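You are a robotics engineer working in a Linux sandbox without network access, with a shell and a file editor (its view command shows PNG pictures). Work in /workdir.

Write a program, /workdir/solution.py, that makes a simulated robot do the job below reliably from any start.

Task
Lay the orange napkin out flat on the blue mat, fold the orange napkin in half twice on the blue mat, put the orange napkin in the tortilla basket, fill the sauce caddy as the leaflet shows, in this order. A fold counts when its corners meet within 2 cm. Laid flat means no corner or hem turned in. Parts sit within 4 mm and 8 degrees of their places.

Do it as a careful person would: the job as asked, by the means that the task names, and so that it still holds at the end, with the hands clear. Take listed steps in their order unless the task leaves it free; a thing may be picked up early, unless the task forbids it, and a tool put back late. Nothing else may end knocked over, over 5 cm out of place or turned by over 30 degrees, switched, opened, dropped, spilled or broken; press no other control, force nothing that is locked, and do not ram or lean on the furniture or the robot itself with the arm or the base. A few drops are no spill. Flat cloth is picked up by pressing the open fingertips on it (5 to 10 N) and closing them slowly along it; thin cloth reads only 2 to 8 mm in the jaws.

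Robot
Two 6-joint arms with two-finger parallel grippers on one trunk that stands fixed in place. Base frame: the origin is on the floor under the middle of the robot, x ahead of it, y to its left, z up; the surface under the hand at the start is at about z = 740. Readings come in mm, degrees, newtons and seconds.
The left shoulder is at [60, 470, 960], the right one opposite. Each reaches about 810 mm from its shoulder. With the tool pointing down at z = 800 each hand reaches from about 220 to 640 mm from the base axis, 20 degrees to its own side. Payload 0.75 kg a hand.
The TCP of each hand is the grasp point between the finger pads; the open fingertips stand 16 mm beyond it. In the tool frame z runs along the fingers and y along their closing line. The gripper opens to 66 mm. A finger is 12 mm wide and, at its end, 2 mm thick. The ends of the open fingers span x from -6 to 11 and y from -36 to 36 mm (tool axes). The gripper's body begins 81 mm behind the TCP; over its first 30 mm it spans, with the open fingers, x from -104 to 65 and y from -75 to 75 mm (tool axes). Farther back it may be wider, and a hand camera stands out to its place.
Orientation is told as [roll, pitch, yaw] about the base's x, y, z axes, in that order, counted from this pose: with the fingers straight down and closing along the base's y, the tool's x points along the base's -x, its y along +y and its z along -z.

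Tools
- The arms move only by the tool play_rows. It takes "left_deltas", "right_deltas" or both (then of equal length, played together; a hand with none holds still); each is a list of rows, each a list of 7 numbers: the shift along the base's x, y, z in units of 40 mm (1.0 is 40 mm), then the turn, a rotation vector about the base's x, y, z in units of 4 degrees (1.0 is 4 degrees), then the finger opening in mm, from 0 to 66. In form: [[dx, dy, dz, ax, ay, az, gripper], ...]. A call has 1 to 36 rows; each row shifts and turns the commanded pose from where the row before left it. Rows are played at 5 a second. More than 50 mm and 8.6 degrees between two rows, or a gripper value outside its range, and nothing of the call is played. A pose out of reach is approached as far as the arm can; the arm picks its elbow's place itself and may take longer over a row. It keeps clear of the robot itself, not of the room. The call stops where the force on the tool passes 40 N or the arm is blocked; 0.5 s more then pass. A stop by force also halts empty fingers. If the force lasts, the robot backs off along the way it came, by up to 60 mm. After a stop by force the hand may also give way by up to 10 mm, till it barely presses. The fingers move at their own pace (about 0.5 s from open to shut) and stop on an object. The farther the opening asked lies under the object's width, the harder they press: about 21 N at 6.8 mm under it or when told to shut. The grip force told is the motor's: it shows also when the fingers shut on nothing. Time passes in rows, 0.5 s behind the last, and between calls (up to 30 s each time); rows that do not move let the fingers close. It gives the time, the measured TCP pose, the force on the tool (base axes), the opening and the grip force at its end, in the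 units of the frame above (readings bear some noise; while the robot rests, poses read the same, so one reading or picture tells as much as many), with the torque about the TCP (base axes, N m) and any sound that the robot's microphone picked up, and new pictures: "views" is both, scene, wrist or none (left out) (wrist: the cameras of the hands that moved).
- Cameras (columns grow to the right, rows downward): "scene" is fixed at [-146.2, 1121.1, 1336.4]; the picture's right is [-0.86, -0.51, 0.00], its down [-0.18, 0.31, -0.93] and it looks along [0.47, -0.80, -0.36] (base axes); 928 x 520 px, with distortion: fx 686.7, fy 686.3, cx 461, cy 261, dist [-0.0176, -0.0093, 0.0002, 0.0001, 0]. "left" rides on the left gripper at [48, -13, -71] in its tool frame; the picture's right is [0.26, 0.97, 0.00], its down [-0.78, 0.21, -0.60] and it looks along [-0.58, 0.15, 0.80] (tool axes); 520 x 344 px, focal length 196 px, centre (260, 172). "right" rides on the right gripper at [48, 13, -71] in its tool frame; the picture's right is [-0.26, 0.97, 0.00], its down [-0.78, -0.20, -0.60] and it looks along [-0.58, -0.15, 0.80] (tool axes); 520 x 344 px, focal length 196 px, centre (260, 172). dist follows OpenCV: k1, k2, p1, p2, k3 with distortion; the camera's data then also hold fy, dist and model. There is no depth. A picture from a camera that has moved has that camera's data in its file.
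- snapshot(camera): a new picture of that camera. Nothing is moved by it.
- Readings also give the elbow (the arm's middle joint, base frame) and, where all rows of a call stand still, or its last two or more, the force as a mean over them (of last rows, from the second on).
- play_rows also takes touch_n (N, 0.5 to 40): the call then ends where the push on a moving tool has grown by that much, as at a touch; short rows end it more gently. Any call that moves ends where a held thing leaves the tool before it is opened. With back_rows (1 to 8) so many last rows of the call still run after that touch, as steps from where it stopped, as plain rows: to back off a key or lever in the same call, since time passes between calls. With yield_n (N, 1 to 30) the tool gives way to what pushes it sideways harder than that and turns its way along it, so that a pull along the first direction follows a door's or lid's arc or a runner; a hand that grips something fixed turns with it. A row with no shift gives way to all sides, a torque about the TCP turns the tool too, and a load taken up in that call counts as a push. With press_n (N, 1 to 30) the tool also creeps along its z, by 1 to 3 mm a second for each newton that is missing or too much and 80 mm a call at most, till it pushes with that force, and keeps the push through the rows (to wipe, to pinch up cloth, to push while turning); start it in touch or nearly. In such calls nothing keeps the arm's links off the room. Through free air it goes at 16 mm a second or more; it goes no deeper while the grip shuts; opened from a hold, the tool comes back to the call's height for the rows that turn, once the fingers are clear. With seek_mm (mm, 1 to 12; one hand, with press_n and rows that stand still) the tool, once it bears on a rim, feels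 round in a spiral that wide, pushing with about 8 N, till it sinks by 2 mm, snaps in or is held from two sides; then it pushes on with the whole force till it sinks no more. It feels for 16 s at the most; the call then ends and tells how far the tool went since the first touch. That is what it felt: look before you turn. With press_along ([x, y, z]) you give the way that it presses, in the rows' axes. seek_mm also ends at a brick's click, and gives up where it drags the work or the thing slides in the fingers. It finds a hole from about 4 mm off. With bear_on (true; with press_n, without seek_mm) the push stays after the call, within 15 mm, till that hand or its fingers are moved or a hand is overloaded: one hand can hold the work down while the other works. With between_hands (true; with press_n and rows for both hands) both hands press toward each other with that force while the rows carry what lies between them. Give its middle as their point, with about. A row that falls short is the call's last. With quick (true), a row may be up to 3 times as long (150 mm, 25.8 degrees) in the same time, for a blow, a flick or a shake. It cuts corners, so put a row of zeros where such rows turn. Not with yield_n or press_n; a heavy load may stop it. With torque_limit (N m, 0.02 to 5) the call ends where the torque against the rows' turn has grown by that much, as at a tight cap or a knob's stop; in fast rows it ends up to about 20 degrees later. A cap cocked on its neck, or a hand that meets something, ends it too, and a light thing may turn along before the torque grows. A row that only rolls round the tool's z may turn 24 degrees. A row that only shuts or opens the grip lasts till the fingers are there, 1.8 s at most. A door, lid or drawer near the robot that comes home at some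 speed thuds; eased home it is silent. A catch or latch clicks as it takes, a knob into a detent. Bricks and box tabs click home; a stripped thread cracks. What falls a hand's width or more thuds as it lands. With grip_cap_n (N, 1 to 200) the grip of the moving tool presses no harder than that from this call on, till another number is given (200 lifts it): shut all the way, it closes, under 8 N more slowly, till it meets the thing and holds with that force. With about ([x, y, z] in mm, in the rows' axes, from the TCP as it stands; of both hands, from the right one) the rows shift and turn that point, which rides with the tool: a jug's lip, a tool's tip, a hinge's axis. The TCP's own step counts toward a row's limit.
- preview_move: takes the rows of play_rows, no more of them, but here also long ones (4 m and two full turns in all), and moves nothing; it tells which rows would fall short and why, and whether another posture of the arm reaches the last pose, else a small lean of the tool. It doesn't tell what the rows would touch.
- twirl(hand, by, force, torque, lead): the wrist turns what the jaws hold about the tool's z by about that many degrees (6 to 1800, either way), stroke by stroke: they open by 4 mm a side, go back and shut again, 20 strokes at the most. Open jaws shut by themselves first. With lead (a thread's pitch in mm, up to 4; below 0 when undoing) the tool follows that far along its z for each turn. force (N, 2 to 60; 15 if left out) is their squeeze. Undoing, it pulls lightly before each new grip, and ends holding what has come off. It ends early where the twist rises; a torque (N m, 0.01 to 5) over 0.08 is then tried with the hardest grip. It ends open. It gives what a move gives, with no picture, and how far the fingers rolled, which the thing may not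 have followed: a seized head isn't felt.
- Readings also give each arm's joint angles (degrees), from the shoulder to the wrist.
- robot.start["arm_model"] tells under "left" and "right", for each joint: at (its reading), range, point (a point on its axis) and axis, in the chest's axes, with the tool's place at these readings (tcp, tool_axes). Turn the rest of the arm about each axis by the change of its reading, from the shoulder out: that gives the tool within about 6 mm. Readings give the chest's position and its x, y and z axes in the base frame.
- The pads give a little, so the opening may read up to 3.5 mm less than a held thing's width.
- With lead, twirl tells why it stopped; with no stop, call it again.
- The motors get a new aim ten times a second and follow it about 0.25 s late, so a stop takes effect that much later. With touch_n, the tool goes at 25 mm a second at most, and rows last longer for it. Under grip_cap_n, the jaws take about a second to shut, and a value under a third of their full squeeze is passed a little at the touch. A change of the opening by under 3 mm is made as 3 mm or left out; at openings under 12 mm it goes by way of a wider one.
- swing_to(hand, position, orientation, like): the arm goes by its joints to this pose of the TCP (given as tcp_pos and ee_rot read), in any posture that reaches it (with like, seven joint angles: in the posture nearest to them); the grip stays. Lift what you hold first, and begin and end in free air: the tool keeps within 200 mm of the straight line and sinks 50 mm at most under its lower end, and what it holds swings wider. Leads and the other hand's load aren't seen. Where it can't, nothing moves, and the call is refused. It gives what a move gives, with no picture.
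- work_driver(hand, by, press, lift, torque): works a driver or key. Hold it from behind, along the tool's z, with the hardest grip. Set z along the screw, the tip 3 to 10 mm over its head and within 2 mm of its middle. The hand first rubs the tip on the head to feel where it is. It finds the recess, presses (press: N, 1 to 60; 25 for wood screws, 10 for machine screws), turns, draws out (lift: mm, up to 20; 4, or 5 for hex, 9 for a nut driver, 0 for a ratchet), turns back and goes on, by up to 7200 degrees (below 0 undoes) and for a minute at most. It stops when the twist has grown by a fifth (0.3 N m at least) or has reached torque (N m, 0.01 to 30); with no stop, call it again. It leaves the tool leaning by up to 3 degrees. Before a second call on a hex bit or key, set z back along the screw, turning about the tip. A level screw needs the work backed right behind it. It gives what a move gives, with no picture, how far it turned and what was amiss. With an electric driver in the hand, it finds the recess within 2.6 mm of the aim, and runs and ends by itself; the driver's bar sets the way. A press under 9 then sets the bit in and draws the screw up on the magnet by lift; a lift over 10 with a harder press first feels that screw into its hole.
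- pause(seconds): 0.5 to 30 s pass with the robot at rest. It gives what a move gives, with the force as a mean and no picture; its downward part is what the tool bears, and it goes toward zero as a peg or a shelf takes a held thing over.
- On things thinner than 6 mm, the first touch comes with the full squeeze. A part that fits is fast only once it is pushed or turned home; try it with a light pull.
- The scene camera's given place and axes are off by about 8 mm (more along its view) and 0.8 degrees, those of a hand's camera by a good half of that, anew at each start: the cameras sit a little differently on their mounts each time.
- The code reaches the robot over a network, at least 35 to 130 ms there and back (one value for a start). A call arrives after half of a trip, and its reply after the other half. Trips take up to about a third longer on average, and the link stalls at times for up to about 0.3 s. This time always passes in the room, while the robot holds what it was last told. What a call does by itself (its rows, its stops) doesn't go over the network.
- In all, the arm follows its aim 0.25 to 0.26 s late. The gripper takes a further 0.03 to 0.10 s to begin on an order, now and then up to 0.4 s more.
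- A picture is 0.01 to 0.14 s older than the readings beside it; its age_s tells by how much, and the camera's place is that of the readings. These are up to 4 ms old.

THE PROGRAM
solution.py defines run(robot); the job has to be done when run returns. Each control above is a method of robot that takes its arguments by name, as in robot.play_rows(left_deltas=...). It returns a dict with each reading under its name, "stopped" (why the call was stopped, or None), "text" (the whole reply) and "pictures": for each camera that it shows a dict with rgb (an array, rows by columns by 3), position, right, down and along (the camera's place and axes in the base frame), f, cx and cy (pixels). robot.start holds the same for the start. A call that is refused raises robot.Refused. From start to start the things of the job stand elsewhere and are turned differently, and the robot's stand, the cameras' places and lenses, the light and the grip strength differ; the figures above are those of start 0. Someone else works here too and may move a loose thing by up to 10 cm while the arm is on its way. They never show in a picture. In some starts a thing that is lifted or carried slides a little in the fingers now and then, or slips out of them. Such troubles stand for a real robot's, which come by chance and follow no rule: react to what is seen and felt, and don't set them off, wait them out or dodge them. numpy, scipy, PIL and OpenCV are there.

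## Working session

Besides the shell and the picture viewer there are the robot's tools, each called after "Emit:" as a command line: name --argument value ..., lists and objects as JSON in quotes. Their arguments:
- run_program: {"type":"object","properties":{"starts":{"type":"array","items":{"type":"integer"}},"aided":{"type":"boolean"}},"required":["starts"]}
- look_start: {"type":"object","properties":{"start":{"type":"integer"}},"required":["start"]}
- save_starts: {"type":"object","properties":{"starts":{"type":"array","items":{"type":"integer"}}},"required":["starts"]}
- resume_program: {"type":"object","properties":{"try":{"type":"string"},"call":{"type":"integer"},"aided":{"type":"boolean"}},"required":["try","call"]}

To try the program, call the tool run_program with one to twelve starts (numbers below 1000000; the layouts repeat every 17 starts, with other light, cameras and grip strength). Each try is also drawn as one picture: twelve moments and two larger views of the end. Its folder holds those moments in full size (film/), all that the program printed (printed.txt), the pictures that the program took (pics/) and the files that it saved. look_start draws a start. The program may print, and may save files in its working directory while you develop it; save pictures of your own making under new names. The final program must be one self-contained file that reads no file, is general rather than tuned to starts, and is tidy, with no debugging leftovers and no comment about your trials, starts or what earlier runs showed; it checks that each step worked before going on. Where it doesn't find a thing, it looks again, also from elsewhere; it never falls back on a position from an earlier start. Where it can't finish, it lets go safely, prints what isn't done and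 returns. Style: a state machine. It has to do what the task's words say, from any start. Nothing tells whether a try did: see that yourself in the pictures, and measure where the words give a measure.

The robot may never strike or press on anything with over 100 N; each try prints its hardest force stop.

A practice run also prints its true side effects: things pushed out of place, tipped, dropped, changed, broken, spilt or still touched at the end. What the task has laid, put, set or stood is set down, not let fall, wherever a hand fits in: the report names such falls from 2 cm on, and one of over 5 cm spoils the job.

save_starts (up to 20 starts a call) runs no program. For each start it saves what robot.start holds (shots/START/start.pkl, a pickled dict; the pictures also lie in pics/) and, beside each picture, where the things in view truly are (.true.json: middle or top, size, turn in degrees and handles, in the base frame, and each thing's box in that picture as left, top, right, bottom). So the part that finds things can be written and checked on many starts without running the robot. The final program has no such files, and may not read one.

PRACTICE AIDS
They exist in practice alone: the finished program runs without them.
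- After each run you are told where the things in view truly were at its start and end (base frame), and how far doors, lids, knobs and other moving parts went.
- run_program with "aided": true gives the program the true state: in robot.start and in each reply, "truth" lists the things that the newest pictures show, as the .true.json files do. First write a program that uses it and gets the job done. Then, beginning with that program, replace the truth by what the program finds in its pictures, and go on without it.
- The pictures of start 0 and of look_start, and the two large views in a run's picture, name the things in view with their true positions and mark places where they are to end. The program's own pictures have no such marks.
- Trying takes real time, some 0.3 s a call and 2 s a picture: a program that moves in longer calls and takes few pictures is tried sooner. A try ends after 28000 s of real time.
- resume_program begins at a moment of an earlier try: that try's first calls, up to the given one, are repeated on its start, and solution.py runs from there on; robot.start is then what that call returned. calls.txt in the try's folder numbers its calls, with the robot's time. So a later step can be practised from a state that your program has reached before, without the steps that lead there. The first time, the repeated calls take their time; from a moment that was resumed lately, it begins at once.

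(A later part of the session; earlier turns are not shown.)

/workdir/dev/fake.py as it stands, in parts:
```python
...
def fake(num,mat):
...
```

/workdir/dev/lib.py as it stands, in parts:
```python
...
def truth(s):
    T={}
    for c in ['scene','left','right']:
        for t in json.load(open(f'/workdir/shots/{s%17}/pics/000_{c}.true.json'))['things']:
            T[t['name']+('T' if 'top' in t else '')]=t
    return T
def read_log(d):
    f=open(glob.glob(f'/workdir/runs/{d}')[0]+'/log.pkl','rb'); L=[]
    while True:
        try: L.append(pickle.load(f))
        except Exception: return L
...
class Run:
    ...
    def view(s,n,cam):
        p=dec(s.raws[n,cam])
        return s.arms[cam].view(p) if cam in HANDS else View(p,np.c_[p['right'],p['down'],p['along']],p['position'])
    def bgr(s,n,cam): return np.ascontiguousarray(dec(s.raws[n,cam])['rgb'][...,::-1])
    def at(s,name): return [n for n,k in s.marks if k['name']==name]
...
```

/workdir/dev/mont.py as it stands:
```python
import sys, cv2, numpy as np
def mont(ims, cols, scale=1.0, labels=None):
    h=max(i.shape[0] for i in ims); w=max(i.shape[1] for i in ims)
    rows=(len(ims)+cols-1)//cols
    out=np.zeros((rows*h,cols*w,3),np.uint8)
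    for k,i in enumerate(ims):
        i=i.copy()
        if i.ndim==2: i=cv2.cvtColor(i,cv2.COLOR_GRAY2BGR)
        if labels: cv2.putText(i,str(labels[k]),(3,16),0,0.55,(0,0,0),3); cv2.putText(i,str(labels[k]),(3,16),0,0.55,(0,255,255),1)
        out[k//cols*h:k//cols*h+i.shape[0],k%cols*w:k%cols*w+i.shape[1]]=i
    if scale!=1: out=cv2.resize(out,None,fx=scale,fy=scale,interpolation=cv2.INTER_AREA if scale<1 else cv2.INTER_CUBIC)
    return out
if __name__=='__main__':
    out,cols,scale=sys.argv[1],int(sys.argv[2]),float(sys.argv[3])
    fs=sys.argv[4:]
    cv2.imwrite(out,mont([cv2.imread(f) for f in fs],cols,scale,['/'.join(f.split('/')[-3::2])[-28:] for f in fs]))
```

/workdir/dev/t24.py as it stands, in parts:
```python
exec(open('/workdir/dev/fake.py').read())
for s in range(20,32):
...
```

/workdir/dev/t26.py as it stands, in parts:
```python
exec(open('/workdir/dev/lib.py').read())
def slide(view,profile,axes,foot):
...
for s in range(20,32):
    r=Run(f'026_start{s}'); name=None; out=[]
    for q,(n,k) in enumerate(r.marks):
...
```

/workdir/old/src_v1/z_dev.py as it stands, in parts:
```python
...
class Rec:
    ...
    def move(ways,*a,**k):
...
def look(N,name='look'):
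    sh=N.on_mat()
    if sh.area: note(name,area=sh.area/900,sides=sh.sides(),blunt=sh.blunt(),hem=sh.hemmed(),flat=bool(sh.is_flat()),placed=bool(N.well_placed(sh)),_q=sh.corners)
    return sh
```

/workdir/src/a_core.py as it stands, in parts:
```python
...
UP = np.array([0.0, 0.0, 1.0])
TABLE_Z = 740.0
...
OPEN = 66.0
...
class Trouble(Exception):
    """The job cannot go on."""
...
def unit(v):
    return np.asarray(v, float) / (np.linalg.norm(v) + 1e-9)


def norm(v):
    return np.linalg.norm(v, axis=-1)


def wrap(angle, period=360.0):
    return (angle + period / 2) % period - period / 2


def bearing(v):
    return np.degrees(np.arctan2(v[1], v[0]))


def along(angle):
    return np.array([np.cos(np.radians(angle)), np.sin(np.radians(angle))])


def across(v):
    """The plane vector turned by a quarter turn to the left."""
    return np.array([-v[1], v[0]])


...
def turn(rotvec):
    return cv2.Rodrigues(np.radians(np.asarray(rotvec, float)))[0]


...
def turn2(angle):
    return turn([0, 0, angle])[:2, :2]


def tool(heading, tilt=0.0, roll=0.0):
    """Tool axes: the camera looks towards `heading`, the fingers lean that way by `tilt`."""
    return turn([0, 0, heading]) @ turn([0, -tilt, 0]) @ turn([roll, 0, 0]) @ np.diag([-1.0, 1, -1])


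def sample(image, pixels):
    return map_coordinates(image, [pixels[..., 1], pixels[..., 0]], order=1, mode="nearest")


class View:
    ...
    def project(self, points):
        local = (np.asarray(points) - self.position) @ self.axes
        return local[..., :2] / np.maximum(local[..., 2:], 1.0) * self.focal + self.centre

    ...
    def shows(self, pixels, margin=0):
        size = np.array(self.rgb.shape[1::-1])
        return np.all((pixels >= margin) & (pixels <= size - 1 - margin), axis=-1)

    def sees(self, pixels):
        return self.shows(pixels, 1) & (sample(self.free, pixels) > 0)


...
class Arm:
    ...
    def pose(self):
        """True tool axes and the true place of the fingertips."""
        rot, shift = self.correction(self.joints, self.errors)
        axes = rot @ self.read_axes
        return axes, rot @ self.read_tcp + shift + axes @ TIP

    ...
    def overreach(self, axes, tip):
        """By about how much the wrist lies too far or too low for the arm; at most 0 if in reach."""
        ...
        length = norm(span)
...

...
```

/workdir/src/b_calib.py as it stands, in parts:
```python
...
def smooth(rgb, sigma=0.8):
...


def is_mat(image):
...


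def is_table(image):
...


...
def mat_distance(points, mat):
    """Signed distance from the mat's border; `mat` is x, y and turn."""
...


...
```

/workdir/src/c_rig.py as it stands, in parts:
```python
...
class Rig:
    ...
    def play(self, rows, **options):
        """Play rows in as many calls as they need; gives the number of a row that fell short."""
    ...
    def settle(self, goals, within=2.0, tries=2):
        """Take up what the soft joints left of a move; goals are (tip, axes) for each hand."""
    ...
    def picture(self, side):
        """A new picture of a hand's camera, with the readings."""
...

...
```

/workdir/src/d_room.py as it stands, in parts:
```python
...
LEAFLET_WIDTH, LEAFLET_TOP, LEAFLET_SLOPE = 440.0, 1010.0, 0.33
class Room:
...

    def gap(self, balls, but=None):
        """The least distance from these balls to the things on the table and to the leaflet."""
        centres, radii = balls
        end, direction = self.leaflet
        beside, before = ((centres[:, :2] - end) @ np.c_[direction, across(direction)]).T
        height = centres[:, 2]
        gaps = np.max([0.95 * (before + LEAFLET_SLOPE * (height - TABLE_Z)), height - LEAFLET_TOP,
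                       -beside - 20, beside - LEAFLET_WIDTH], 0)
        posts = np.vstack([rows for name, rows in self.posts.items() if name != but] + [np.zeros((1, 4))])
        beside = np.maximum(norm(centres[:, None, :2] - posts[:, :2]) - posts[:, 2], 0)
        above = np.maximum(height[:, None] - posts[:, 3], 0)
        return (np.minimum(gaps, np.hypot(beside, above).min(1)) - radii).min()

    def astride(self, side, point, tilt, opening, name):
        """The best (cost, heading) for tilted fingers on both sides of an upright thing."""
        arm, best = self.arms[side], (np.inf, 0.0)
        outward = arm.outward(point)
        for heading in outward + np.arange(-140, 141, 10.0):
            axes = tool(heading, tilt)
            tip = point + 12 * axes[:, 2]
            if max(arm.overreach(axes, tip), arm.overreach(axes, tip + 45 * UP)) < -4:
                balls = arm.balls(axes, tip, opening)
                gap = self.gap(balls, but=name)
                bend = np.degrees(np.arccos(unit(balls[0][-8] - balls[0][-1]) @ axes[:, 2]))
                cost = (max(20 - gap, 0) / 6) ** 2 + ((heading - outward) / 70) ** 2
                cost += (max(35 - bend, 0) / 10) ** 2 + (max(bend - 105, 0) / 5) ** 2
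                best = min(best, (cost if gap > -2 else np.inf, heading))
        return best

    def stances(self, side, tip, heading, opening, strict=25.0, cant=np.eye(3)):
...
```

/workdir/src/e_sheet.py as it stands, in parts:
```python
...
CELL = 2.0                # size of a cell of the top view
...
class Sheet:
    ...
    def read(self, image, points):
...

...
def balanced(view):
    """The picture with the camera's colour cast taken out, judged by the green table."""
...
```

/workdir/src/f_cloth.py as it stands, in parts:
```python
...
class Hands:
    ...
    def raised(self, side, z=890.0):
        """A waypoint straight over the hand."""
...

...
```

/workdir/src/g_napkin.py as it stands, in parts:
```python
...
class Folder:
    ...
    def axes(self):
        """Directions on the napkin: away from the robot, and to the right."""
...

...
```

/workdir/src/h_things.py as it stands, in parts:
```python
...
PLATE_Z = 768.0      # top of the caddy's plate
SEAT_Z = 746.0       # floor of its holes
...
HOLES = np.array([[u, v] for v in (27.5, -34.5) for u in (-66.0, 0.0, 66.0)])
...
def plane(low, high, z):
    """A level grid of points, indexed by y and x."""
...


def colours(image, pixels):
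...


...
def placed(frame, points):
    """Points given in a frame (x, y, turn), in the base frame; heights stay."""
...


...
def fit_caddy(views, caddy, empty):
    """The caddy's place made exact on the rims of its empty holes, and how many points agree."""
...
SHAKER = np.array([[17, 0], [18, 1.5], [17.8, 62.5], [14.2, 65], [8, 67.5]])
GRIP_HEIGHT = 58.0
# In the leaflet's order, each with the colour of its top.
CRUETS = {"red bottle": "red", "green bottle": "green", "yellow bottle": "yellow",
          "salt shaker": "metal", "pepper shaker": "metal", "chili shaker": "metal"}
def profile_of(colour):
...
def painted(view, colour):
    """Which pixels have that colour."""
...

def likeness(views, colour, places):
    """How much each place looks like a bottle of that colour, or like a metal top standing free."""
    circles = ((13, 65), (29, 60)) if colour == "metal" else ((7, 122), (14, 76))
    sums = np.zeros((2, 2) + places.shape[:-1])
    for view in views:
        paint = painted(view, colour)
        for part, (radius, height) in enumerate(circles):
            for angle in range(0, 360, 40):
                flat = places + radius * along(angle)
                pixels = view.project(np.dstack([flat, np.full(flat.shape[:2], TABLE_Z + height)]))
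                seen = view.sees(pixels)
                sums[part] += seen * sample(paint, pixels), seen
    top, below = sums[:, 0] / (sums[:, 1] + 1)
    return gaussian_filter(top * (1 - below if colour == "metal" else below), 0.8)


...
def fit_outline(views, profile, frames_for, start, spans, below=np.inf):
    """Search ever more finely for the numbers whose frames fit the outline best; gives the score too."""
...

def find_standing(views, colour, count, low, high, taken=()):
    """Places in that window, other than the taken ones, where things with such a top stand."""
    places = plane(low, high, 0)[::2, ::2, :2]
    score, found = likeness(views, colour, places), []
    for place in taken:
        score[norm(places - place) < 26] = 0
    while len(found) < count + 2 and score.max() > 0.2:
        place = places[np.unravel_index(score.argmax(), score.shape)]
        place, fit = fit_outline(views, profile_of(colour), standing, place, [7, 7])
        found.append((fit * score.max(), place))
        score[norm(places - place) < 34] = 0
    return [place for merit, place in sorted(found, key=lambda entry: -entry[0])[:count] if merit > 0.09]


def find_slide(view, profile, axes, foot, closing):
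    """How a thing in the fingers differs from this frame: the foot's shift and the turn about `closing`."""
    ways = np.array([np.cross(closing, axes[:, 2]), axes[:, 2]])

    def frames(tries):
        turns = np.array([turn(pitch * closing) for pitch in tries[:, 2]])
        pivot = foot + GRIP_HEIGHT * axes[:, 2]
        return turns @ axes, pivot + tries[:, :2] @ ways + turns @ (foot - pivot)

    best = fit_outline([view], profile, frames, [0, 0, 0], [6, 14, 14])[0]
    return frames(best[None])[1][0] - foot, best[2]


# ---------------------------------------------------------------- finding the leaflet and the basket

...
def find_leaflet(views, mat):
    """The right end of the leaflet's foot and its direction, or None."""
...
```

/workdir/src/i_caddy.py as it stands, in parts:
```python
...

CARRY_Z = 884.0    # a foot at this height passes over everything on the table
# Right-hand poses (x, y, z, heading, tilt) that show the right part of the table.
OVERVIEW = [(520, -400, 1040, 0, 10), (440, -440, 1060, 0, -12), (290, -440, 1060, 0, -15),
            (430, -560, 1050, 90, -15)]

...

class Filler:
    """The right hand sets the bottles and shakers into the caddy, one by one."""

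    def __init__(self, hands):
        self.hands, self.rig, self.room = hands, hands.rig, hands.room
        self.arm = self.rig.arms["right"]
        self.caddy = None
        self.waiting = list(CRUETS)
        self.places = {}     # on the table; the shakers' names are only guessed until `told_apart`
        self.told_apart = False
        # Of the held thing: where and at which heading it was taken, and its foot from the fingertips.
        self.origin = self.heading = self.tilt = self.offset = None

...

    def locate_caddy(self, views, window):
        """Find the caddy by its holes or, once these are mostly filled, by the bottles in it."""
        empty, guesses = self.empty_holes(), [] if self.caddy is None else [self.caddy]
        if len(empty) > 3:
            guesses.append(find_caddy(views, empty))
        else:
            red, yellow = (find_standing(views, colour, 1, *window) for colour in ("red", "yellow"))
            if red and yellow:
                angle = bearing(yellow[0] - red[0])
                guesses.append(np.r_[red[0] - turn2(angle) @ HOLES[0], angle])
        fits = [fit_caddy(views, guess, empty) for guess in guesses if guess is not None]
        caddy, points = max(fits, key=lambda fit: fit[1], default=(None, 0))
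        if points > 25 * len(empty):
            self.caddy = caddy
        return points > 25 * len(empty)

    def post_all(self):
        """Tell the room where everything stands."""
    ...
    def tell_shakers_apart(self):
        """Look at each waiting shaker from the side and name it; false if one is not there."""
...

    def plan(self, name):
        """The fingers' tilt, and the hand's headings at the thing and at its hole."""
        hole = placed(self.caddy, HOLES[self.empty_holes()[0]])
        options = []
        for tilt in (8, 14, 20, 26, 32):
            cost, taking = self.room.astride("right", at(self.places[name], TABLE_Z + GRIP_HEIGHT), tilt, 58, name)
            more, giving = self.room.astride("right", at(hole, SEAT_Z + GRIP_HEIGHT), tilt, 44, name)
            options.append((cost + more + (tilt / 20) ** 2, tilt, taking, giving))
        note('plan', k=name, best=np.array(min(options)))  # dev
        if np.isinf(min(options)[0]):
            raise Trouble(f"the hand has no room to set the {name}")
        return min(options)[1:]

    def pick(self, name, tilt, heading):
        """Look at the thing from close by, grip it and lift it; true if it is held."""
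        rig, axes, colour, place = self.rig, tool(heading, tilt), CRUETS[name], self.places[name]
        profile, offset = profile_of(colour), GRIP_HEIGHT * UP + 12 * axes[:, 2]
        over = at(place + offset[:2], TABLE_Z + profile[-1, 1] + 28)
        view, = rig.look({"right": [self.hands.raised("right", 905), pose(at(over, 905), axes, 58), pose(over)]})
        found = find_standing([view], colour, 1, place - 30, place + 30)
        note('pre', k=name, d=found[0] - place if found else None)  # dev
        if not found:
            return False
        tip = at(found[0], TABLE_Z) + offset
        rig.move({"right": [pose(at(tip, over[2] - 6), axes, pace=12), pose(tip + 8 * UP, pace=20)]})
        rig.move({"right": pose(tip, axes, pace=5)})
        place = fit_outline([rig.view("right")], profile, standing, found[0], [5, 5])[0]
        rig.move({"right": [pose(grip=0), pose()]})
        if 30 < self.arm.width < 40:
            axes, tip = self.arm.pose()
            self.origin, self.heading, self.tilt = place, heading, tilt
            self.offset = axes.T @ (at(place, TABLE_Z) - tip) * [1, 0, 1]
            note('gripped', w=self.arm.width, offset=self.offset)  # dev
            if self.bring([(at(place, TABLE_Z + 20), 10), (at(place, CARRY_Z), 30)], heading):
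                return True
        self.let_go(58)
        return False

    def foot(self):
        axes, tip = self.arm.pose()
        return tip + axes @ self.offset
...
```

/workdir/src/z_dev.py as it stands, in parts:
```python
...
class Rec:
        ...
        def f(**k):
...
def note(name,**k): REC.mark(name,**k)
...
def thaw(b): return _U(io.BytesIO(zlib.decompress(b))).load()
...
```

```bash
cd /workdir; cat > dev/t27.py <<'E'
exec(open('/workdir/dev/lib.py').read())
def skin(view,profile,axes,foot,toward,drops):
    heights=np.arange(6,profile[-1,1],1.5); radii=np.interp(heights,profile[:,1],profile[:,0])
    ways=along(toward+np.arange(-45,46,7.5)).T
    pts=np.dstack([radii[:,None,None]*ways,np.repeat(heights[:,None],len(ways),1)])
    px=view.project(foot+(pts-np.multiply.outer(drops,UP)[:,None,None])@axes.T)
    c=colours(smooth(view.rgb,0.7),px); c=np.log(c+15)
    g=c[:,2:]-c[:,:-2]
    return np.tanh(g/0.25)*view.shows(px,2)[:,1:-1,:,None]
res=[]
for s in range(20,32):
    r=Run(f'026_start{s}'); name=None; out=[]
    for q,(n,k) in enumerate(r.marks):
        if k['name']=='plan': name=k['k']; tilt=k['best'][1]
        if k['name']=='gripped':
            off=k['offset'].copy(); j=0; ax0,tip0=r.poses[n]['right']; up=ax0.T; P=profile_of(CRUETS[name])
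            v0=r.view(n-1,'right'); f0=tip0+ax0@off; pl=fit_outline([v0],P,standing,f0[:2],[5,5])[0]; tw=bearing(v0.position[:2]-pl)
            ref=skin(v0,P,np.eye(3),at(pl,740),tw,np.zeros(1))[0]
        if k['name']=='slide':
            if j<2:
                ax,tip=r.poses[n]['right']; v=r.view(n,'right'); A=ax@up; D=np.arange(-15,36.)
                S=skin(v,P,A,tip+ax@off,tw,D); sc=(S*ref).sum((1,2,3))/np.sqrt((S*S).sum((1,2,3))*(ref*ref).sum())
                d=D[sc.argmax()]; other=sc[np.abs(D-d)>6].max(); res.append((d,sc.max(),other))
                if abs(d)>2 or other>0.8*sc.max(): out.append(f'#{n} {name[:3]} {d:.0f} {sc.max():.2f}/{other:.2f}')
            j+=1
    if out: print(s,' | '.join(out))
R=np.array(res); print(np.percentile(R*[1,100,100],[0,5,25,50,75,95],axis=0).T)
E
python3 dev/t27.py
```

```text
20 #217 red 4 0.52/0.24 | #219 red 4 0.47/0.20
22 #364 sal 3 0.70/0.41 | #366 sal 4 0.71/0.42
26 #211 gre 25 0.51/0.16 | #213 gre 24 0.49/0.18 | #263 sal -3 0.61/0.21 | #265 sal -3 0.72/0.13 | #286 pep -3 0.50/0.19 | #288 pep -3 0.60/0.17 | #390 pep 1 0.36/0.34 | #392 pep 12 0.39/0.26
27 #249 yel 0 0.38/0.34
30 #284 yel 6 0.13/0.11
31 #166 red 1 0.36/0.31 | #240 sal 7 0.52/0.38 | #242 sal 7 0.52/0.36 | #261 pep 3 0.44/0.16 | #263 pep 4 0.44/0.18
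[[-3.  -2.  -1.   0.   1.   5.5]
 [13.4 29.6 43.5 51.7 61.4 80.4]
 [ 3.4  9.5 14.1 19.5 26.4 37.2]]
```

```bash
cd /workdir; cat > dev/t28.py <<'E'
exec(open('/workdir/dev/lib.py').read())
r=Run('026_start31'); n=r.at('stock')[-1]; X=[x for x in r.raws if x[0]<=n and x[1]=='right'][-4:]
for m in range(278,n+1):
    for t in r.replies[m].get('truth') or []:
        if 'chili' in t['name']: print(m,t['centre'],t['yaw'],t['tilt'],end='; ')
cv2.imwrite('/workdir/tmp/a.png',mont([r.bgr(*x)[:200] for x in X],2,1.2,[str(x) for x in X]))
print()
# sudden moves of things that were not in the hand
for d in sorted(glob.glob('/workdir/runs/02[0-9]_start*')):
    last={}
    for n,name,k,q in read_log(d.split('/')[-1]):
        for t in q.get('truth') or []:
            if 'centre' not in t or 'mat' in t['name']: continue
            c=np.array(t['centre'])
            if t['name'] in last and 'napkin' not in t['name'] and abs(c[2]-last[t['name']][2])<2 and 12<norm(c-last[t['name']])<125 and c[2]<803: print(d[-11:],n,t['name'],last[t['name']],c)
            last[t['name']]=c
E
python3 dev/t28.py
```

```text
278 [346.0, -308.0, 774.0] -84.0 0; 279 [346.0, -307.0, 774.0] -85.0 0; 280 [310.0, -272.0, 758.0] -133.0 90; 281 [310.0, -272.0, 758.0] -133.0 90; 282 [310.0, -272.0, 758.0] -133.0 90; 283 [310.0, -272.0, 758.0] -133.0 90; 284 [310.0, -272.0, 758.0] -133.0 90; 285 [310.0, -272.0, 758.0] -133.0 90; 286 [310.0, -272.0, 758.0] -133.0 90; 287 [310.0, -272.0, 758.0] -133.0 90; 288 [310.0, -272.0, 758.0] -133.0 90; 289 [310.0, -272.0, 758.0] -133.0 90; 290 [310.0, -272.0, 758.0] -133.0 90; 
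/024_start4 42 sauce caddy [ 578. -377.  770.] [ 567. -382.  770.]
026_start22 387 pepper shaker [ 398. -387.  774.] [ 414. -331.  774.]
026_start24 306 salt shaker [ 372. -513.  774.] [ 426. -437.  774.]
026_start27 295 pepper shaker [ 315. -328.  774.] [ 311. -383.  774.]
```

View /workdir/tmp/a.png

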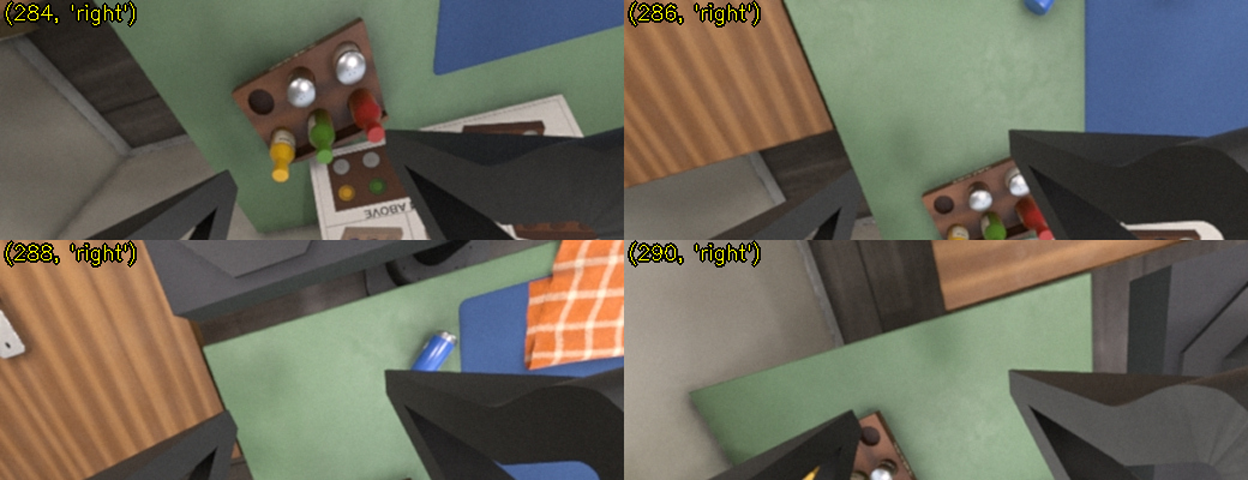

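```bash
cd /workdir; grep -n "def is_table" -A8 src/b_calib.py; grep -n "def is_mat" -A5 src/b_calib.py; grep -n "def mat_distance" -A5 src/b_calib.py; grep -n "def smooth" -A3 src/b_calib.py
```

```text
14:def is_table(image):
15-    red, green, blue = np.moveaxis(image, -1, 0)
16-    return (green > 1.05 * red) & (green > 1.04 * blue) & (green > 40)
17-
18-
19-def mat_border(rgb):
20-    """Sub-pixel points on the border between the mat and the table."""
21-    image = smooth(rgb)
22-    mat, table = is_mat(image), is_table(image)
9:def is_mat(image):
10-    red, green, blue = np.moveaxis(image, -1, 0)
11-    return (blue - green > 0.13 * blue) & (blue - red > 0.3 * blue) & (blue > 35)
12-
13-
14-def is_table(image):
42:def mat_distance(points, mat):
43-    """Signed distance from the mat's border; `mat` is x, y and turn."""
44-    beyond = np.abs((points - mat[:2]) @ turn2(mat[2])) - (MAT_HALF - 10)
45-    return norm(np.maximum(beyond, 0)) + np.minimum(beyond.max(-1), 0) - 10
46-
47-
5:def smooth(rgb, sigma=0.8):
6-    return cv2.GaussianBlur(rgb.astype(np.float32), (0, 0), sigma)
7-
8-
```

```bash
cd /workdir; python3 - <<'E'
p='src/h_things.py'; s=open(p).read()
def rep(a,b,cnt=1):
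    global s
    assert s.count(a)>=1,a
    s=s.replace(a,b) if cnt==0 else s.replace(a,b,cnt)
rep('def likeness(views, colour, places):','def likeness(views, colour, places, floor=TABLE_Z):')
rep('np.full(flat.shape[:2], TABLE_Z + height)','np.full(flat.shape[:2], floor + height)')
rep('''def find_standing(views, colour, count, low, high, taken=()):
    """Places in that window, other than the taken ones, where things with such a top stand."""
    places = plane(low, high, 0)[::2, ::2, :2]
    score, found = likeness(views, colour, places), []
    for place in taken:
        score[norm(places - place) < 26] = 0
''','''def lying(places):
    """Frames of things on their sides; a place is the x and y of the waist, and the top's bearing."""
    axes = np.array([turn([0, 0, angle]) @ turn([0, 90, 0]) for angle in places[:, 2]])
    return axes, np.c_[places[:, :2], np.full(len(places), TABLE_Z + RADIUS)] - WAIST * axes[..., 2]


def find_standing(views, colour, count, low, high, vacant=lambda places: 1):
    """Places in the vacant part of that window where things with such a top stand."""
    places = plane(low, high, 0)[::2, ::2, :2]
    score, found = likeness(views, colour, places) * vacant(places), []
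''')
a=s.index('def find_slide'); b=s.index('# ---------------------------------------------------------------- finding the leaflet')
s=s[:a]+'''def stands_in(views, colour, hole):
    return likeness(views, colour, plane(hole - 10, hole + 11, 0)[..., :2], SEAT_Z).max() > 0.4


def find_lying(views, colour, low, high, vacant=lambda places: 1):
    """The place of a thing with such a top that lies on its side in that window, or None."""
    profile, grid = profile_of(colour), plane(np.subtract(low, 90), np.add(high, 90), TABLE_Z + 22)
    sums = np.zeros((3,) + grid.shape[:2], np.float32)
    for view in views:
        pixels = view.project(grid)
        paint, top = sample(painted(view, colour), pixels), colours(balanced(view), pixels)
        bare = np.where(grid[..., 1] > MAT_RIGHT, is_mat(top), False) | is_table(top)
        sums += view.sees(pixels) * np.array([paint, bare * (1 - paint), np.ones_like(paint)])
    paint, bare = sums[:2] / (sums[2] + 0.1)
    wanted = vacant(grid[..., :2]) * np.all((grid[..., :2] >= low) & (grid[..., :2] <= high), -1)
    steps, found = CELL * np.arange(-43, 44), []
    for angle in range(0, 360, 10):
        height, side = np.moveaxis(np.dstack(np.meshgrid(steps, steps)) @ turn2(angle) + [WAIST, 0], -1, 0)
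        beyond = np.abs(side) - np.interp(height, profile[:, 1], profile[:, 0], left=-99, right=-99)
        parts = ((paint, (beyond < 0) & (height > 0.8 * profile[-1, 1])), (1 - bare, beyond < -2),
                 (bare, np.abs(beyond - 9) < 5))
        score = wanted * np.prod([cv2.filter2D(image, -1, np.float32(part / part.sum()))
                                  for image, part in parts], 0)
        best = np.unravel_index(score.argmax(), score.shape)
        found.append((score[best], *grid[best][:2], angle))
    note('lying', best=np.array(max(found)) * [100, 1, 1, 1])  # dev
    if max(found)[0] < 0.22:
        return None
    return fit_outline(views, profile, lying, max(found)[1:], [6, 6, 12])[0]


def skin(profile, toward):
    """Rows of points, from the foot up, on the side of an upright thing that faces that way."""
    heights = np.arange(6, profile[-1, 1], 1.5)
    radii, ways = np.interp(heights, profile[:, 1], profile[:, 0]), along(toward + np.arange(-45, 46, 7.5)).T
    return np.dstack([radii[:, None, None] * ways, np.repeat(heights[:, None], len(ways), 1)])


def markings(view, points):
    """How the colour changes from row to row of these points, as one vector of length 1."""
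    pixels = view.project(points)
    shade = np.log(colours(smooth(view.rgb, 0.7), pixels) + 15)
    return unit((np.tanh(4 * (shade[2:] - shade[:-2])) * view.shows(pixels[1:-1], 2)[..., None]).ravel())


'''+s[b:]
rep('GRIP_HEIGHT = 58.0\n','''RADIUS = 18.0
GRIP_HEIGHT = 58.0    # where a standing thing is gripped
WAIST = 42.0          # where a lying one is
''')
rep('''        bare = np.where(grid[..., 1] > MAT_RIGHT, is_mat(top), False) | is_table(top)
''','''        bare = np.where(mat_distance(grid[..., :2], mat) < 5, is_mat(top), False) | is_table(top)
''')
rep('def find_lying(views, colour, low, high, vacant=lambda places: 1):','def find_lying(views, colour, mat, low, high, vacant=lambda places: 1):')
open(p,'w').write(s)

p='src/d_room.py'; s=open(p).read()
rep('''    def gap(self, balls, but=None):
        """The least distance from these balls to the things on the table and to the leaflet."""
        centres, radii = balls
        end, direction = self.leaflet
        beside, before = ((centres[:, :2] - end) @ np.c_[direction, across(direction)]).T
        height = centres[:, 2]
        gaps = np.max([0.95 * (before + LEAFLET_SLOPE * (height - TABLE_Z)), height - LEAFLET_TOP,
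                       -beside - 20, beside - LEAFLET_WIDTH], 0)
        posts = np.vstack([rows for name, rows in self.posts.items() if name != but] + [np.zeros((1, 4))])
        beside = np.maximum(norm(centres[:, None, :2] - posts[:, :2]) - posts[:, 2], 0)
        above = np.maximum(height[:, None] - posts[:, 3], 0)
        return (np.minimum(gaps, np.hypot(beside, above).min(1)) - radii).min()

    def astride(self, side, point, tilt, opening, name):
        """The best (cost, heading) for tilted fingers on both sides of an upright thing."""
        arm, best = self.arms[side], (np.inf, 0.0)
        outward = arm.outward(point)
        for heading in outward + np.arange(-140, 141, 10.0):
            axes = tool(heading, tilt)
            tip = point + 12 * axes[:, 2]
            if max(arm.overreach(axes, tip), arm.overreach(axes, tip + 45 * UP)) < -4:
                balls = arm.balls(axes, tip, opening)
                gap = self.gap(balls, but=name)
                bend = np.degrees(np.arccos(unit(balls[0][-8] - balls[0][-1]) @ axes[:, 2]))
                cost = (max(20 - gap, 0) / 6) ** 2 + ((heading - outward) / 70) ** 2
                cost += (max(35 - bend, 0) / 10) ** 2 + (max(bend - 105, 0) / 5) ** 2
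                best = min(best, (cost if gap > -2 else np.inf, heading))
        return best
''','''    def to_leaflet(self, points, height):
        """About how far these points are from the leaflet; below 0 behind it."""
        end, direction = self.leaflet
        beside, before = np.moveaxis((points - end) @ np.c_[direction, across(direction)], -1, 0)
        return functools.reduce(np.maximum, [0.95 * (before + LEAFLET_SLOPE * (height - TABLE_Z)),
                                             height - LEAFLET_TOP, -beside - 20, beside - LEAFLET_WIDTH])

    def posts_but(self, name):
        return np.vstack([rows for other, rows in self.posts.items() if other != name] + [np.zeros((1, 4))])

    def gap(self, balls, but=None):
        """The least distance from these balls to the things on the table and to the leaflet."""
        (centres, radii), posts = balls, self.posts_but(but)
        beside = np.maximum(norm(centres[:, None, :2] - posts[:, :2]) - posts[:, 2], 0)
        above = np.maximum(centres[:, 2:] - posts[:, 3], 0)
        gaps = np.minimum(self.to_leaflet(centres[:, :2], centres[:, 2]), np.hypot(beside, above).min(1))
        return (gaps - radii).min()

    def highest(self, start, end, but=None):
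        """The top of the tallest thing near the line between two places."""
        posts = self.posts_but(but)
        near = norm(np.linspace(start, end, 30)[:, None] - posts[:, :2]).min(0) < posts[:, 2] + 70
        return posts[near, 3].max(initial=TABLE_Z)

    def grip_cost(self, side, point, heading, tilt, opening, name):
        """How awkward it is to have the fingers so on both sides of that point of a thing."""
        arm, axes = self.arms[side], tool(heading, tilt)
        tip, twist = point + 12 * axes[:, 2], wrap(heading - arm.outward(point))
        if max(arm.overreach(axes, tip), arm.overreach(axes, tip + 45 * UP)) > -4 or abs(twist) > 153:
            return np.inf
        balls = arm.balls(axes, tip, opening)
        gap = self.gap(balls, but=name)
        bend = np.degrees(np.arccos(unit(balls[0][-8] - balls[0][-1]) @ axes[:, 2]))
        cost = (max(20 - gap, 0) / 5) ** 2 + (twist / 80) ** 2
        return cost + (max(35 - bend, 0) / 10) ** 2 + (max(bend - 105, 0) / 5) ** 2 if gap > -3 else np.inf

    def astride(self, side, point, tilt, opening, name):
        """The best (cost, heading) for tilted fingers on both sides of an upright thing."""
        return min((self.grip_cost(side, point, heading, tilt, opening, name), heading)
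                   for heading in self.arms[side].outward(point) + np.arange(-152, 153, 8.0))
''')
open(p,'w').write(s)

p='src/i_caddy.py'; s=open(p).read()
rep('''CARRY_Z = 884.0    # a foot at this height passes over everything on the table
''','''CLEARANCE = 32.0                       # of a carried thing over what it passes
WINDOW = (225, -660), (740, -150)      # the part of the table where the caddy and its things may stand
''')
rep('''            (430, -560, 1050, 90, -15)]''','''            (430, -560, 1050, 90, -15), (380, -300, 1050, 0, -12)]''')
a=s.index('        # Of the held thing: where'); b=s.index('    def locate_caddy')
s=s[:a]+'''        self.held = None     # a Hold

    def empty_holes(self):
        return list(range(len(CRUETS) - len(self.waiting), len(CRUETS)))

    def next_hole(self):
        return placed(self.caddy, HOLES[self.empty_holes()[0]])

    def overview(self, shift):
        return [self.rig.look({"right": [self.hands.raised("right", 905),
                                         pose(np.add(tip, shift), tool(heading, tilt), OPEN)]})[0]
                for *tip, heading, tilt in OVERVIEW]

    def vacant(self, places):
        """Which of these places are in reach and clear of the leaflet and of all that is known."""
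        taken = [*self.places.values(), *([] if self.caddy is None else placed(self.caddy, HOLES))]
        clear = [norm(places - other) > 30 for other in taken]
        return np.all(clear + [norm(places - self.arm.shoulder[:2]) < 650,
                               self.room.to_leaflet(places, TABLE_Z) > 40], 0)

    def take_stock(self, shift):
        """Look over the right part of the table; true if the caddy and all waiting things are found."""
        views = self.overview(shift)
        self.room.leaflet = find_leaflet(views, self.room.mat) or self.room.leaflet
        found = self.locate_caddy(views)
        self.places, self.told_apart = {}, False
        for colour in dict.fromkeys(CRUETS[name] for name in self.waiting):
            names = [name for name in self.waiting if CRUETS[name] == colour]
            self.places.update(zip(names, find_standing(views, colour, len(names), *WINDOW, self.vacant)))
        name = self.waiting[0]
        if found and len(self.places) < len(self.waiting) and stands_in(views, CRUETS[name], self.next_hole()):
            self.waiting.remove(name)
            self.places = dict(zip(self.waiting, self.places.values()))
        self.post_all()
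        note('stock', caddy=self.caddy, places={k[:3]: v.round().tolist() for k, v in self.places.items()}, leaflet=self.room.leaflet[0])  # dev
        return found and len(self.places) == len(self.waiting)

'''+s[b:]
rep('def locate_caddy(self, views, window):','def locate_caddy(self, views):')
rep('find_standing(views, colour, 1, *window)','find_standing(views, colour, 1, *WINDOW)')
a=s.index('    def plan(self, name):')
s=s[:a]+'''    def plan(self, name):
        """The fingers' tilt, and the hand's headings at the thing and at its hole."""
        options = []
        for tilt in (8, 14, 20, 26, 32, 0, -8, -16):
            cost, taking = self.room.astride("right", at(self.places[name], TABLE_Z + GRIP_HEIGHT), tilt, 58, name)
            more, giving = self.room.astride("right", at(self.next_hole(), SEAT_Z + GRIP_HEIGHT), tilt, 44, name)
            options.append((cost + more + (tilt / 20) ** 2 + 3 * (tilt < 8), tilt, taking, giving))
        note('plan', k=name, best=np.array(min(options)))  # dev
        if np.isinf(min(options)[0]):
            raise Trouble(f"the hand has no room to set the {name}")
        return min(options)[1:]

    def pick(self, name, tilt, heading):
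        """Look at the thing from close by and grip it; true if it is held."""
        rig, axes, colour, place = self.rig, tool(heading, tilt), CRUETS[name], self.places[name]
        profile, offset = profile_of(colour), GRIP_HEIGHT * UP + 12 * axes[:, 2]
        over = at(place + offset[:2], TABLE_Z + profile[-1, 1] + 28)
        view, = rig.look({"right": [self.hands.raised("right", 905), pose(at(over, 905), axes, 58), pose(over)]})
        found = find_standing([view], colour, 1, place - 30, place + 30)
        note('pre', k=name, d=found[0] - place if found else None)  # dev
        if not found or norm(found[0] - place) > 20:
            return False
        tip = at(found[0], TABLE_Z) + offset
        rig.move({"right": [pose(at(tip, over[2] - 6), axes, pace=12), pose(tip + 8 * UP, pace=20)]})
        if rig.move({"right": [pose(tip, axes, pace=5), pose(), pose(grip=0), pose()]}) and self.gripping():
            view = rig.view("right")
            place = fit_outline([view], profile, standing, rig.tip("right")[:2] - offset[:2], [6, 6])[0]
            self.held = Hold(name, self.arm, heading, tilt, np.eye(3), at(place, TABLE_Z), view)
            note('gripped', w=self.arm.width, offset=self.held.offset)  # dev
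            return True
        self.let_go(58)
        return False

    def gripping(self):
        return 30 < self.arm.width < 40

    def bring(self, path, heading, rest=0):
        """Take the held thing's foot through (point, pace) waypoints; true if it is still held."""
        way = [pose(*self.held.goal(foot, heading), pace=pace) for foot, pace in path]
        return self.rig.move({"right": way}, rest) and self.gripping()

    def carry_over(self, place, heading, least=PLATE_Z):
        """Lift the held thing over all that is in the way and take it to that place."""
        start = self.held.foot()
        height = max(self.room.highest(start[:2], place, self.held.name), least) + CLEARANCE
        lift = [(start + 14 * UP, 10), (at(start, height), 30)] if start[2] < height - 14 else [(at(start, height), 20)]
        way = [pose(*self.held.goal(foot, self.held.heading), pace=pace) for foot, pace in lift]
        way += [pose(*self.held.goal(at(spot, height), heading), pace=35) for spot in (0.3 * start[:2] + 0.7 * place, place)]
        self.held.heading = heading
        return self.rig.move({"right": way}, rest=2) and self.gripping()

    def let_go(self, opening):
        tip = self.rig.tip("right")
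        self.rig.move({"right": [pose(grip=opening), pose(), pose(tip + 12 * UP, pace=6),
                                 pose(at(tip, max(tip[2] + 12, 905)), pace=25)]}, rest=1)
        self.held = None

    def sight_hole(self, view):
        """Correct the caddy's place by this picture; false if its holes are not seen there."""
        empty = self.empty_holes()
        caddy, points = fit_caddy([view], self.caddy, empty)
        note('sight', d=caddy - self.caddy, n=points)  # dev
        if points >= 8 * min(len(empty), 3):
            self.caddy = caddy
        return points >= 8 * min(len(empty), 3)

    def find_hole(self, heading):
        """Carry the held thing over its hole; if that hides the hole, look at it from the side."""
        for aside in (0, 75, -75):
            if aside:
                sideways = across(along(heading))
                aside *= np.sign(sideways @ (self.arm.shoulder[:2] - self.next_hole()))
                spot = self.next_hole() + aside * sideways - 2 * (self.held.tilt - 8) * along(heading)
            else:
                spot = self.next_hole()
            if self.room.to_leaflet(spot, TABLE_Z) < 50 and aside:
                continue
            if not self.carry_over(spot, heading, PLATE_Z + 40):
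                return False
            view = self.rig.view("right")
            self.held.mind_slide(view)
            if self.sight_hole(view):
                return not aside or self.carry_over(self.next_hole(), heading)
        return False

    def sink(self, depth):
        """Lower the held thing in small steps until it bears on something or is that low."""
        lags, foot = [], self.held.foot
        while foot()[2] > depth and sum(lags[-2:]) < 3.2 and len(lags) < 20:
            before = foot()[2]
            self.rig.play({"right": [[0, 0, -0.05, 0, 0, 0, 0]] * 2})
            lags.append(4 - (before - foot()[2]))
        note('sunk', z=float(foot()[2]), lags=np.array(lags))  # dev
        return max(sum(lags[-2:]), 0)

    def insert(self, heading):
        """Feel the held thing into its hole, trying the likeliest spots first; true if it went in."""
        rig, held, steps = self.rig, self.held, np.arange(-6, 6.1, 0.5)
        aims = np.array(list(itertools.product(steps, steps)))
        chances = np.exp(-norm(aims) ** 2 / 8)
        for attempt in range(10):
            if attempt % 4 == 0:
                if not self.bring([(at(self.next_hole(), PLATE_Z + 14), 20)], heading, rest=2):
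                    return False
                view = rig.view("right")
                if held.mind_slide(view):
                    return False
                held.sight_foot(view)
                self.sight_hole(view)
            above = at(self.next_hole() + aims[chances.argmax()], PLATE_Z + 5)
            if not self.bring([(above, 4)], heading):
                return False
            rig.settle({"right": held.goal(above, heading)}, within=1.3)
            tried = held.foot()[:2] - self.next_hole()
            note('peck', tried=tried)  # dev
            strain = self.sink(SEAT_Z - 10)
            if held.foot()[2] < SEAT_Z + 9:
                return self.gripping()
            chances *= 1 - 0.95 * np.exp(-norm(aims - tried) ** 2 / 4)
            rig.play({"right": [[0, 0, (strain + 9) / 120, 0, 0, 0, 0]] * 3})
        return False

    def set_down(self, place, heading):
        """Stand the held thing on the table."""
        if self.gripping() and self.carry_over(place, heading, TABLE_Z + 30):
            self.held.mind_slide(self.rig.view("right"))
            self.bring([(at(place, TABLE_Z + 14), 20)], heading)
        if self.gripping():
            self.sink(TABLE_Z - 12)
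        self.let_go(58)

    def put_back(self):
        if self.held:
            self.set_down(*self.held.origin)

    def set_next(self):
        """Set the next thing into its hole; false if that failed and the table needs a new look."""
        name = self.waiting[0]
        if CRUETS[name] == "metal" and not (self.told_apart or self.tell_shakers_apart()):
            return False
        tilt, taking, giving = self.plan(name)
        if not self.pick(name, tilt, taking):
            return False
        del self.places[name]
        if dev_drop(self):  # dev
            return False  # dev
        if not (self.find_hole(giving) and self.insert(giving)):
            self.put_back()
            return False
        self.let_go(44)
        seated = stands_in([self.rig.view("right")], CRUETS[name], self.next_hole())
        note('seated', k=name, ok=seated)  # dev
        if seated:
            self.waiting.remove(name)
            self.post_all()
        return seated

    def all_stand(self, shifts):
        """A last look at the caddy: true if every thing stands in its hole."""
        heading, unseen = self.arm.outward(self.caddy), list(zip(CRUETS.values(), placed(self.caddy, HOLES)))
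        for shift in shifts:
            tip = at(self.caddy[:2] - 60 * along(heading), 1010) + shift
            views = self.rig.look({"right": [self.hands.raised("right", 905), pose(tip, tool(heading, -5), OPEN)]})
            unseen = [(colour, hole) for colour, hole in unseen if not stands_in(views, colour, hole)]
            note('allstand', unseen=len(unseen))  # dev
            if not unseen:
                break
        return not unseen

    # ------------------------------------------------------------ things that have fallen over

    def stand_up(self, shift):
        """Look for a waiting thing that lies on its side and stand it up; true if one was found."""
        views = self.overview(shift)
        for name in [name for name in self.waiting if name not in self.places]:
            self.room.posts.pop(name, None)
            place = find_lying(views, CRUETS[name], self.room.mat, *WINDOW, self.vacant)
            if place is not None:
                if self.pick_lying(name, place):
                    self.set_down(*self.free_spot(place[:2]))
                return True
        return False

    def pick_lying(self, name, place):
        """Grip the thing from over its top end, so that a quarter turn stands it up; lifts it."""
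        rig, waist = self.rig, at(place, TABLE_Z + RADIUS + 4)
        cost, turned, tilt = min(
            (self.room.grip_cost("right", waist, place[2] + turned, way * lean, OPEN, name) + more
             + ((lean - 30) / 10) ** 2, turned, way * lean)
            for turned, way, more in ((0, -1, 0), (180, 1, 5)) for lean in (15, 22, 30, 37))
        note('fallen', k=name, place=place, cost=cost, turned=turned, tilt=tilt)  # dev
        if np.isinf(cost):
            raise Trouble(f"the {name} lies where the hand cannot take it")
        axes = tool(place[2] + turned, tilt)
        over = waist - 75 * axes[:, 2]
        view, = rig.look({"right": [self.hands.raised("right", 905), pose(at(over, 905), axes, OPEN), pose(over, pace=25)]})
        place = fit_outline([view], profile_of(CRUETS[name]), lying, place, [9, 9, 12])[0]
        axes, ((upright,), (foot,)) = tool(place[2] + turned, tilt), lying(place[None])
        tip = at(place, waist[2]) + 14 * axes[:, 2]
        rig.move({"right": [pose(at(tip, over[2] - 15), axes, pace=15), pose(tip + 10 * UP, pace=15)]})
        if rig.move({"right": [pose(tip, axes, pace=5), pose(), pose(grip=0), pose()]}) and self.gripping():
            self.held = Hold(name, self.arm, place[2] + turned, tilt - 90 * np.sign(tilt), upright, foot, rig.view("right"))
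            if rig.move({"right": [pose(tip + 20 * UP, pace=10), pose(at(tip, 940), pace=30)]}) and self.gripping():
                return True
        self.let_go(OPEN)
        return False

    def free_spot(self, near):
        """A place with room round it, and the heading, at which to stand the held thing up."""
        places = plane((330, -580), (560, -290), 0)[::15, ::15, :2].reshape(-1, 2)
        posts = self.room.posts_but(self.held.name)
        room = (norm(places[:, None] - posts[:, :2]) - posts[:, 2]).min(1)
        options = []
        for place in places[np.argsort(norm(places - near) / 20 - np.minimum(room, 75))[:20]]:
            cost, heading = self.room.astride("right", at(place, TABLE_Z + WAIST), self.held.tilt, 58, self.held.name)
            options.append((cost + len(options) / 8, *place, heading))
        note('spot', best=np.array(min(options)))  # dev
        self.held.heading = min(options)[3]
        return np.array(min(options)[1:3]), min(options)[3]
'''
rep('class Filler:','''class Hold:
    """A bottle or shaker in the fingers; it is upright when they lean by `tilt`."""

    def __init__(self, name, arm, heading, tilt, frame, foot, view):
        self.name, self.arm, self.heading, self.tilt = name, arm, heading, tilt
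        self.profile, self.origin = profile_of(CRUETS[name]), (foot[:2], heading)
        axes, tip = arm.pose()
        self.offset = axes.T @ (foot - tip) * [1, 0, 1]    # of the foot from the fingertips, tool frame
        self.frame = axes.T @ frame
        self.skin = skin(self.profile, bearing(frame.T @ (view.position - foot))) @ self.frame.T + self.offset
        self.markings = markings(view, tip + self.skin @ axes.T)

    def foot(self):
        axes, tip = self.arm.pose()
        return tip + axes @ self.offset

    def goal(self, foot, heading):
        """The fingertips' place and axes at which the thing stands upright on that point."""
        axes = tool(heading, self.tilt)
        return foot - axes @ self.offset, axes

    def mind_slide(self, view):
        """Tell by its markings whether the thing has slid down in the fingers, and allow for that."""
        axes, tip = self.arm.pose()
        slides = np.arange(0, 36.0)[:, None] * -self.frame[:, 2]
        scores = np.array([self.markings @ markings(view, tip + (self.skin + slide) @ axes.T) for slide in slides])
        note('slide', d=int(scores.argmax()), best=float(scores.max() * 100), zero=float(scores[0] * 100))  # dev
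        slid = scores.max() > scores[:3].max() + 0.1
        if slid:
            self.offset, self.skin = self.offset + slides[scores.argmax()], self.skin + slides[scores.argmax()]
        return slid

    def sight_foot(self, view):
        """Correct where the foot is taken to be, by its outline in this picture."""
        axes, foot = self.arm.pose()[0], self.foot()

        def frames(places):
            return np.array([axes @ self.frame] * len(places)), np.c_[places, np.full(len(places), foot[2])]

        place = fit_outline([view], self.profile, frames, foot[:2], [3, 3], below=25 if self.tilt > 0 else 200)[0]
        note('foot', d=axes.T @ at(place - foot[:2], 0))  # dev
        self.offset = self.offset + 0.6 * axes.T @ at(place - foot[:2], 0)


class Filler:''')
rep('''                if held.mind_slide(view):
                    return False
''','''                held.mind_slide(view)
''')
open(p,'w').write(s)
E
cat >> src/z_dev.py <<'E'
def dev_drop(f):
    if f.held.name not in OPT.get('drop',[]): return False
    OPT['drop'].remove(f.held.name); rig=f.rig; p=f.held.foot(); d=OPT.get('dropdir',0)
    f.bring([(p+14*UP,10),(at(p,885),30)],f.held.heading)
    c=plane((330,-560),(480,-280),0)[::10,::10,:2].reshape(-1,2); P=f.room.posts_but(f.held.name); q=c[(norm(c[:,None]-P[:,:2])-P[:,2]).min(1).argmax()]
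    ax=turn(50*at(along(d),0))@tool(f.arm.outward(q),0)
    rig.move({'right':[pose(at(q,930),tool(f.arm.outward(q),0),pace=30),pose(at(q,880),ax,pace=20),pose(),pose(grip=66),pose()]})
    f.let_go(58); note('dropped'); return True
E
cat > dev/t29.py <<'E'
exec(open('/workdir/dev/fake.py').read())
globals()['note']=lambda n,**k: print('   ',n,k) if n=='lying' else None
pos=[];neg=[]
for s in range(20,32):
    r=Run(f'026_start{s}'); cad=None; j=0
    k=[k for n,k in r.marks if k['name']=='state' and k['to']=='spread'][0]; job=thaw(k['_job']); f=job.filler
    for n,k in r.marks:
        if k['name']=='stock': cad=k['caddy'].copy()
        if k['name']=='sight' and k['n']>=24: cad=cad+k['d']
        if k['name']=='seated':
            j=list(CRUETS).index(k['k']); v=r.view(n,'right'); H=placed(cad,HOLES); c=CRUETS[k['k']]
            L=lambda h,v: round(100*likeness([v],c,plane(h-10,h+11,0)[...,:2],SEAT_Z).max())
            pos.append((L(H[j],v),s,n)); 
            if j<5: neg.append(L(H[j+1],v))
    for q,n in enumerate(r.at('stock')[:1]+r.at('stock')[1:2]):
        V=[r.view(*x) for x in [x for x in r.raws if x[0]<=n and x[1]=='right'][-4:]]; f.places={}; out=[]
        T=truth(s)
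        for colour in('red','green','yellow','metal'):
            for i,p in enumerate(find_standing(V,colour,3 if colour=='metal' else 1,*WINDOW,f.vacant)):
                f.places[colour+str(i)]=p; out.append(round(min(norm(p-t['centre'][:2]) for k,t in T.items() if 'bottle' in k or 'shaker' in k)))
        print(s,out,end='; ')
print(); print(sorted(pos)[:8],sorted(neg)[-5:])
r=Run('026_start31'); n=r.at('stock')[-1]; V=[r.view(*x) for x in [x for x in r.raws if x[0]<=n and x[1]=='right'][-4:]]; f.places={}
t=time.time(); print(find_lying(V,'metal',r.mat,*WINDOW,f.vacant),time.time()-t,find_standing(V,'metal',1,*WINDOW,f.vacant))
for c in('red','green','yellow'): find_lying(V,c,r.mat,*WINDOW,f.vacant)
n=r.at('stock')[0]; V=[r.view(*x) for x in [x for x in r.raws if x[0]<=n and x[1]=='right'][-4:]]
for c in('red','green','yellow','metal'): find_lying(V,c,r.mat,*WINDOW,f.vacant)
E
python3 dev/t29.py
```

```text
20 [4, 3, 3, 3, 4, 12]; 20 [4, 3, 3, 3, 3, 9]; 21 [9, 11, 12, 14, 12, 12]; 21 [9, 11, 12, 14, 12, 12]; 22 [2, 2, 2, 3, 2, 2]; 22 [2, 2, 1, 2, 2, 1]; 23 [4, 3, 4, 4, 4, 4]; 23 [4, 3, 4, 4, 4, 4]; 24 [6, 6, 6, 6, 5, 5]; 24 [6, 6, 6, 6, 5, 6]; 25 [3, 3, 3, 2, 3, 10]; 25 [3, 3, 3, 2, 2, 6]; 26 [6, 6, 6, 6, 7, 11]; 26 [6, 5, 6, 7, 6, 10]; 27 [8, 10, 9, 9, 9, 10]; 27 [9, 10, 9, 9, 8, 8]; 28 [5, 4, 3, 4, 5, 2]; 28 [5, 3, 3, 4, 4, 3]; 29 [8, 8, 8, 8, 9, 8]; 30 [6, 4, 4, 5, 5, 6]; 30 [6, 1, 4, 5, 5, 6]; 31 [8, 7, 8, 7, 7, 6]; 31 [7, 7, 8, 7, 7, 6]; 
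[(25, 28, 219), (38, 20, 441), (51, 28, 221), (60, 31, 202), (61, 20, 301), (65, 25, 284), (66, 23, 226), (67, 27, 240)] [1, 1, 1, 1, 22]
    lying {'best': array([  29.9,  307. , -264. ,  130. ])}
[ 311.3 -267.9  135.1] 1.2173278331756592 [array([ 666.4, -435.8])]
    lying {'best': array([  30.8,  587. , -330. ,   10. ])}
    lying {'best': array([  13.7,  667. , -330. ,  280. ])}
    lying {'best': array([  41.,  619., -498.,   10.])}
    lying {'best': array([  32.1,  405. , -228. ,  270. ])}
    lying {'best': array([  23.2,  425. , -340. ,  300. ])}
    lying {'best': array([  29.3,  557. , -506. ,  200. ])}
    lying {'best': array([  51.6,  345. , -272. ,  280. ])}
```

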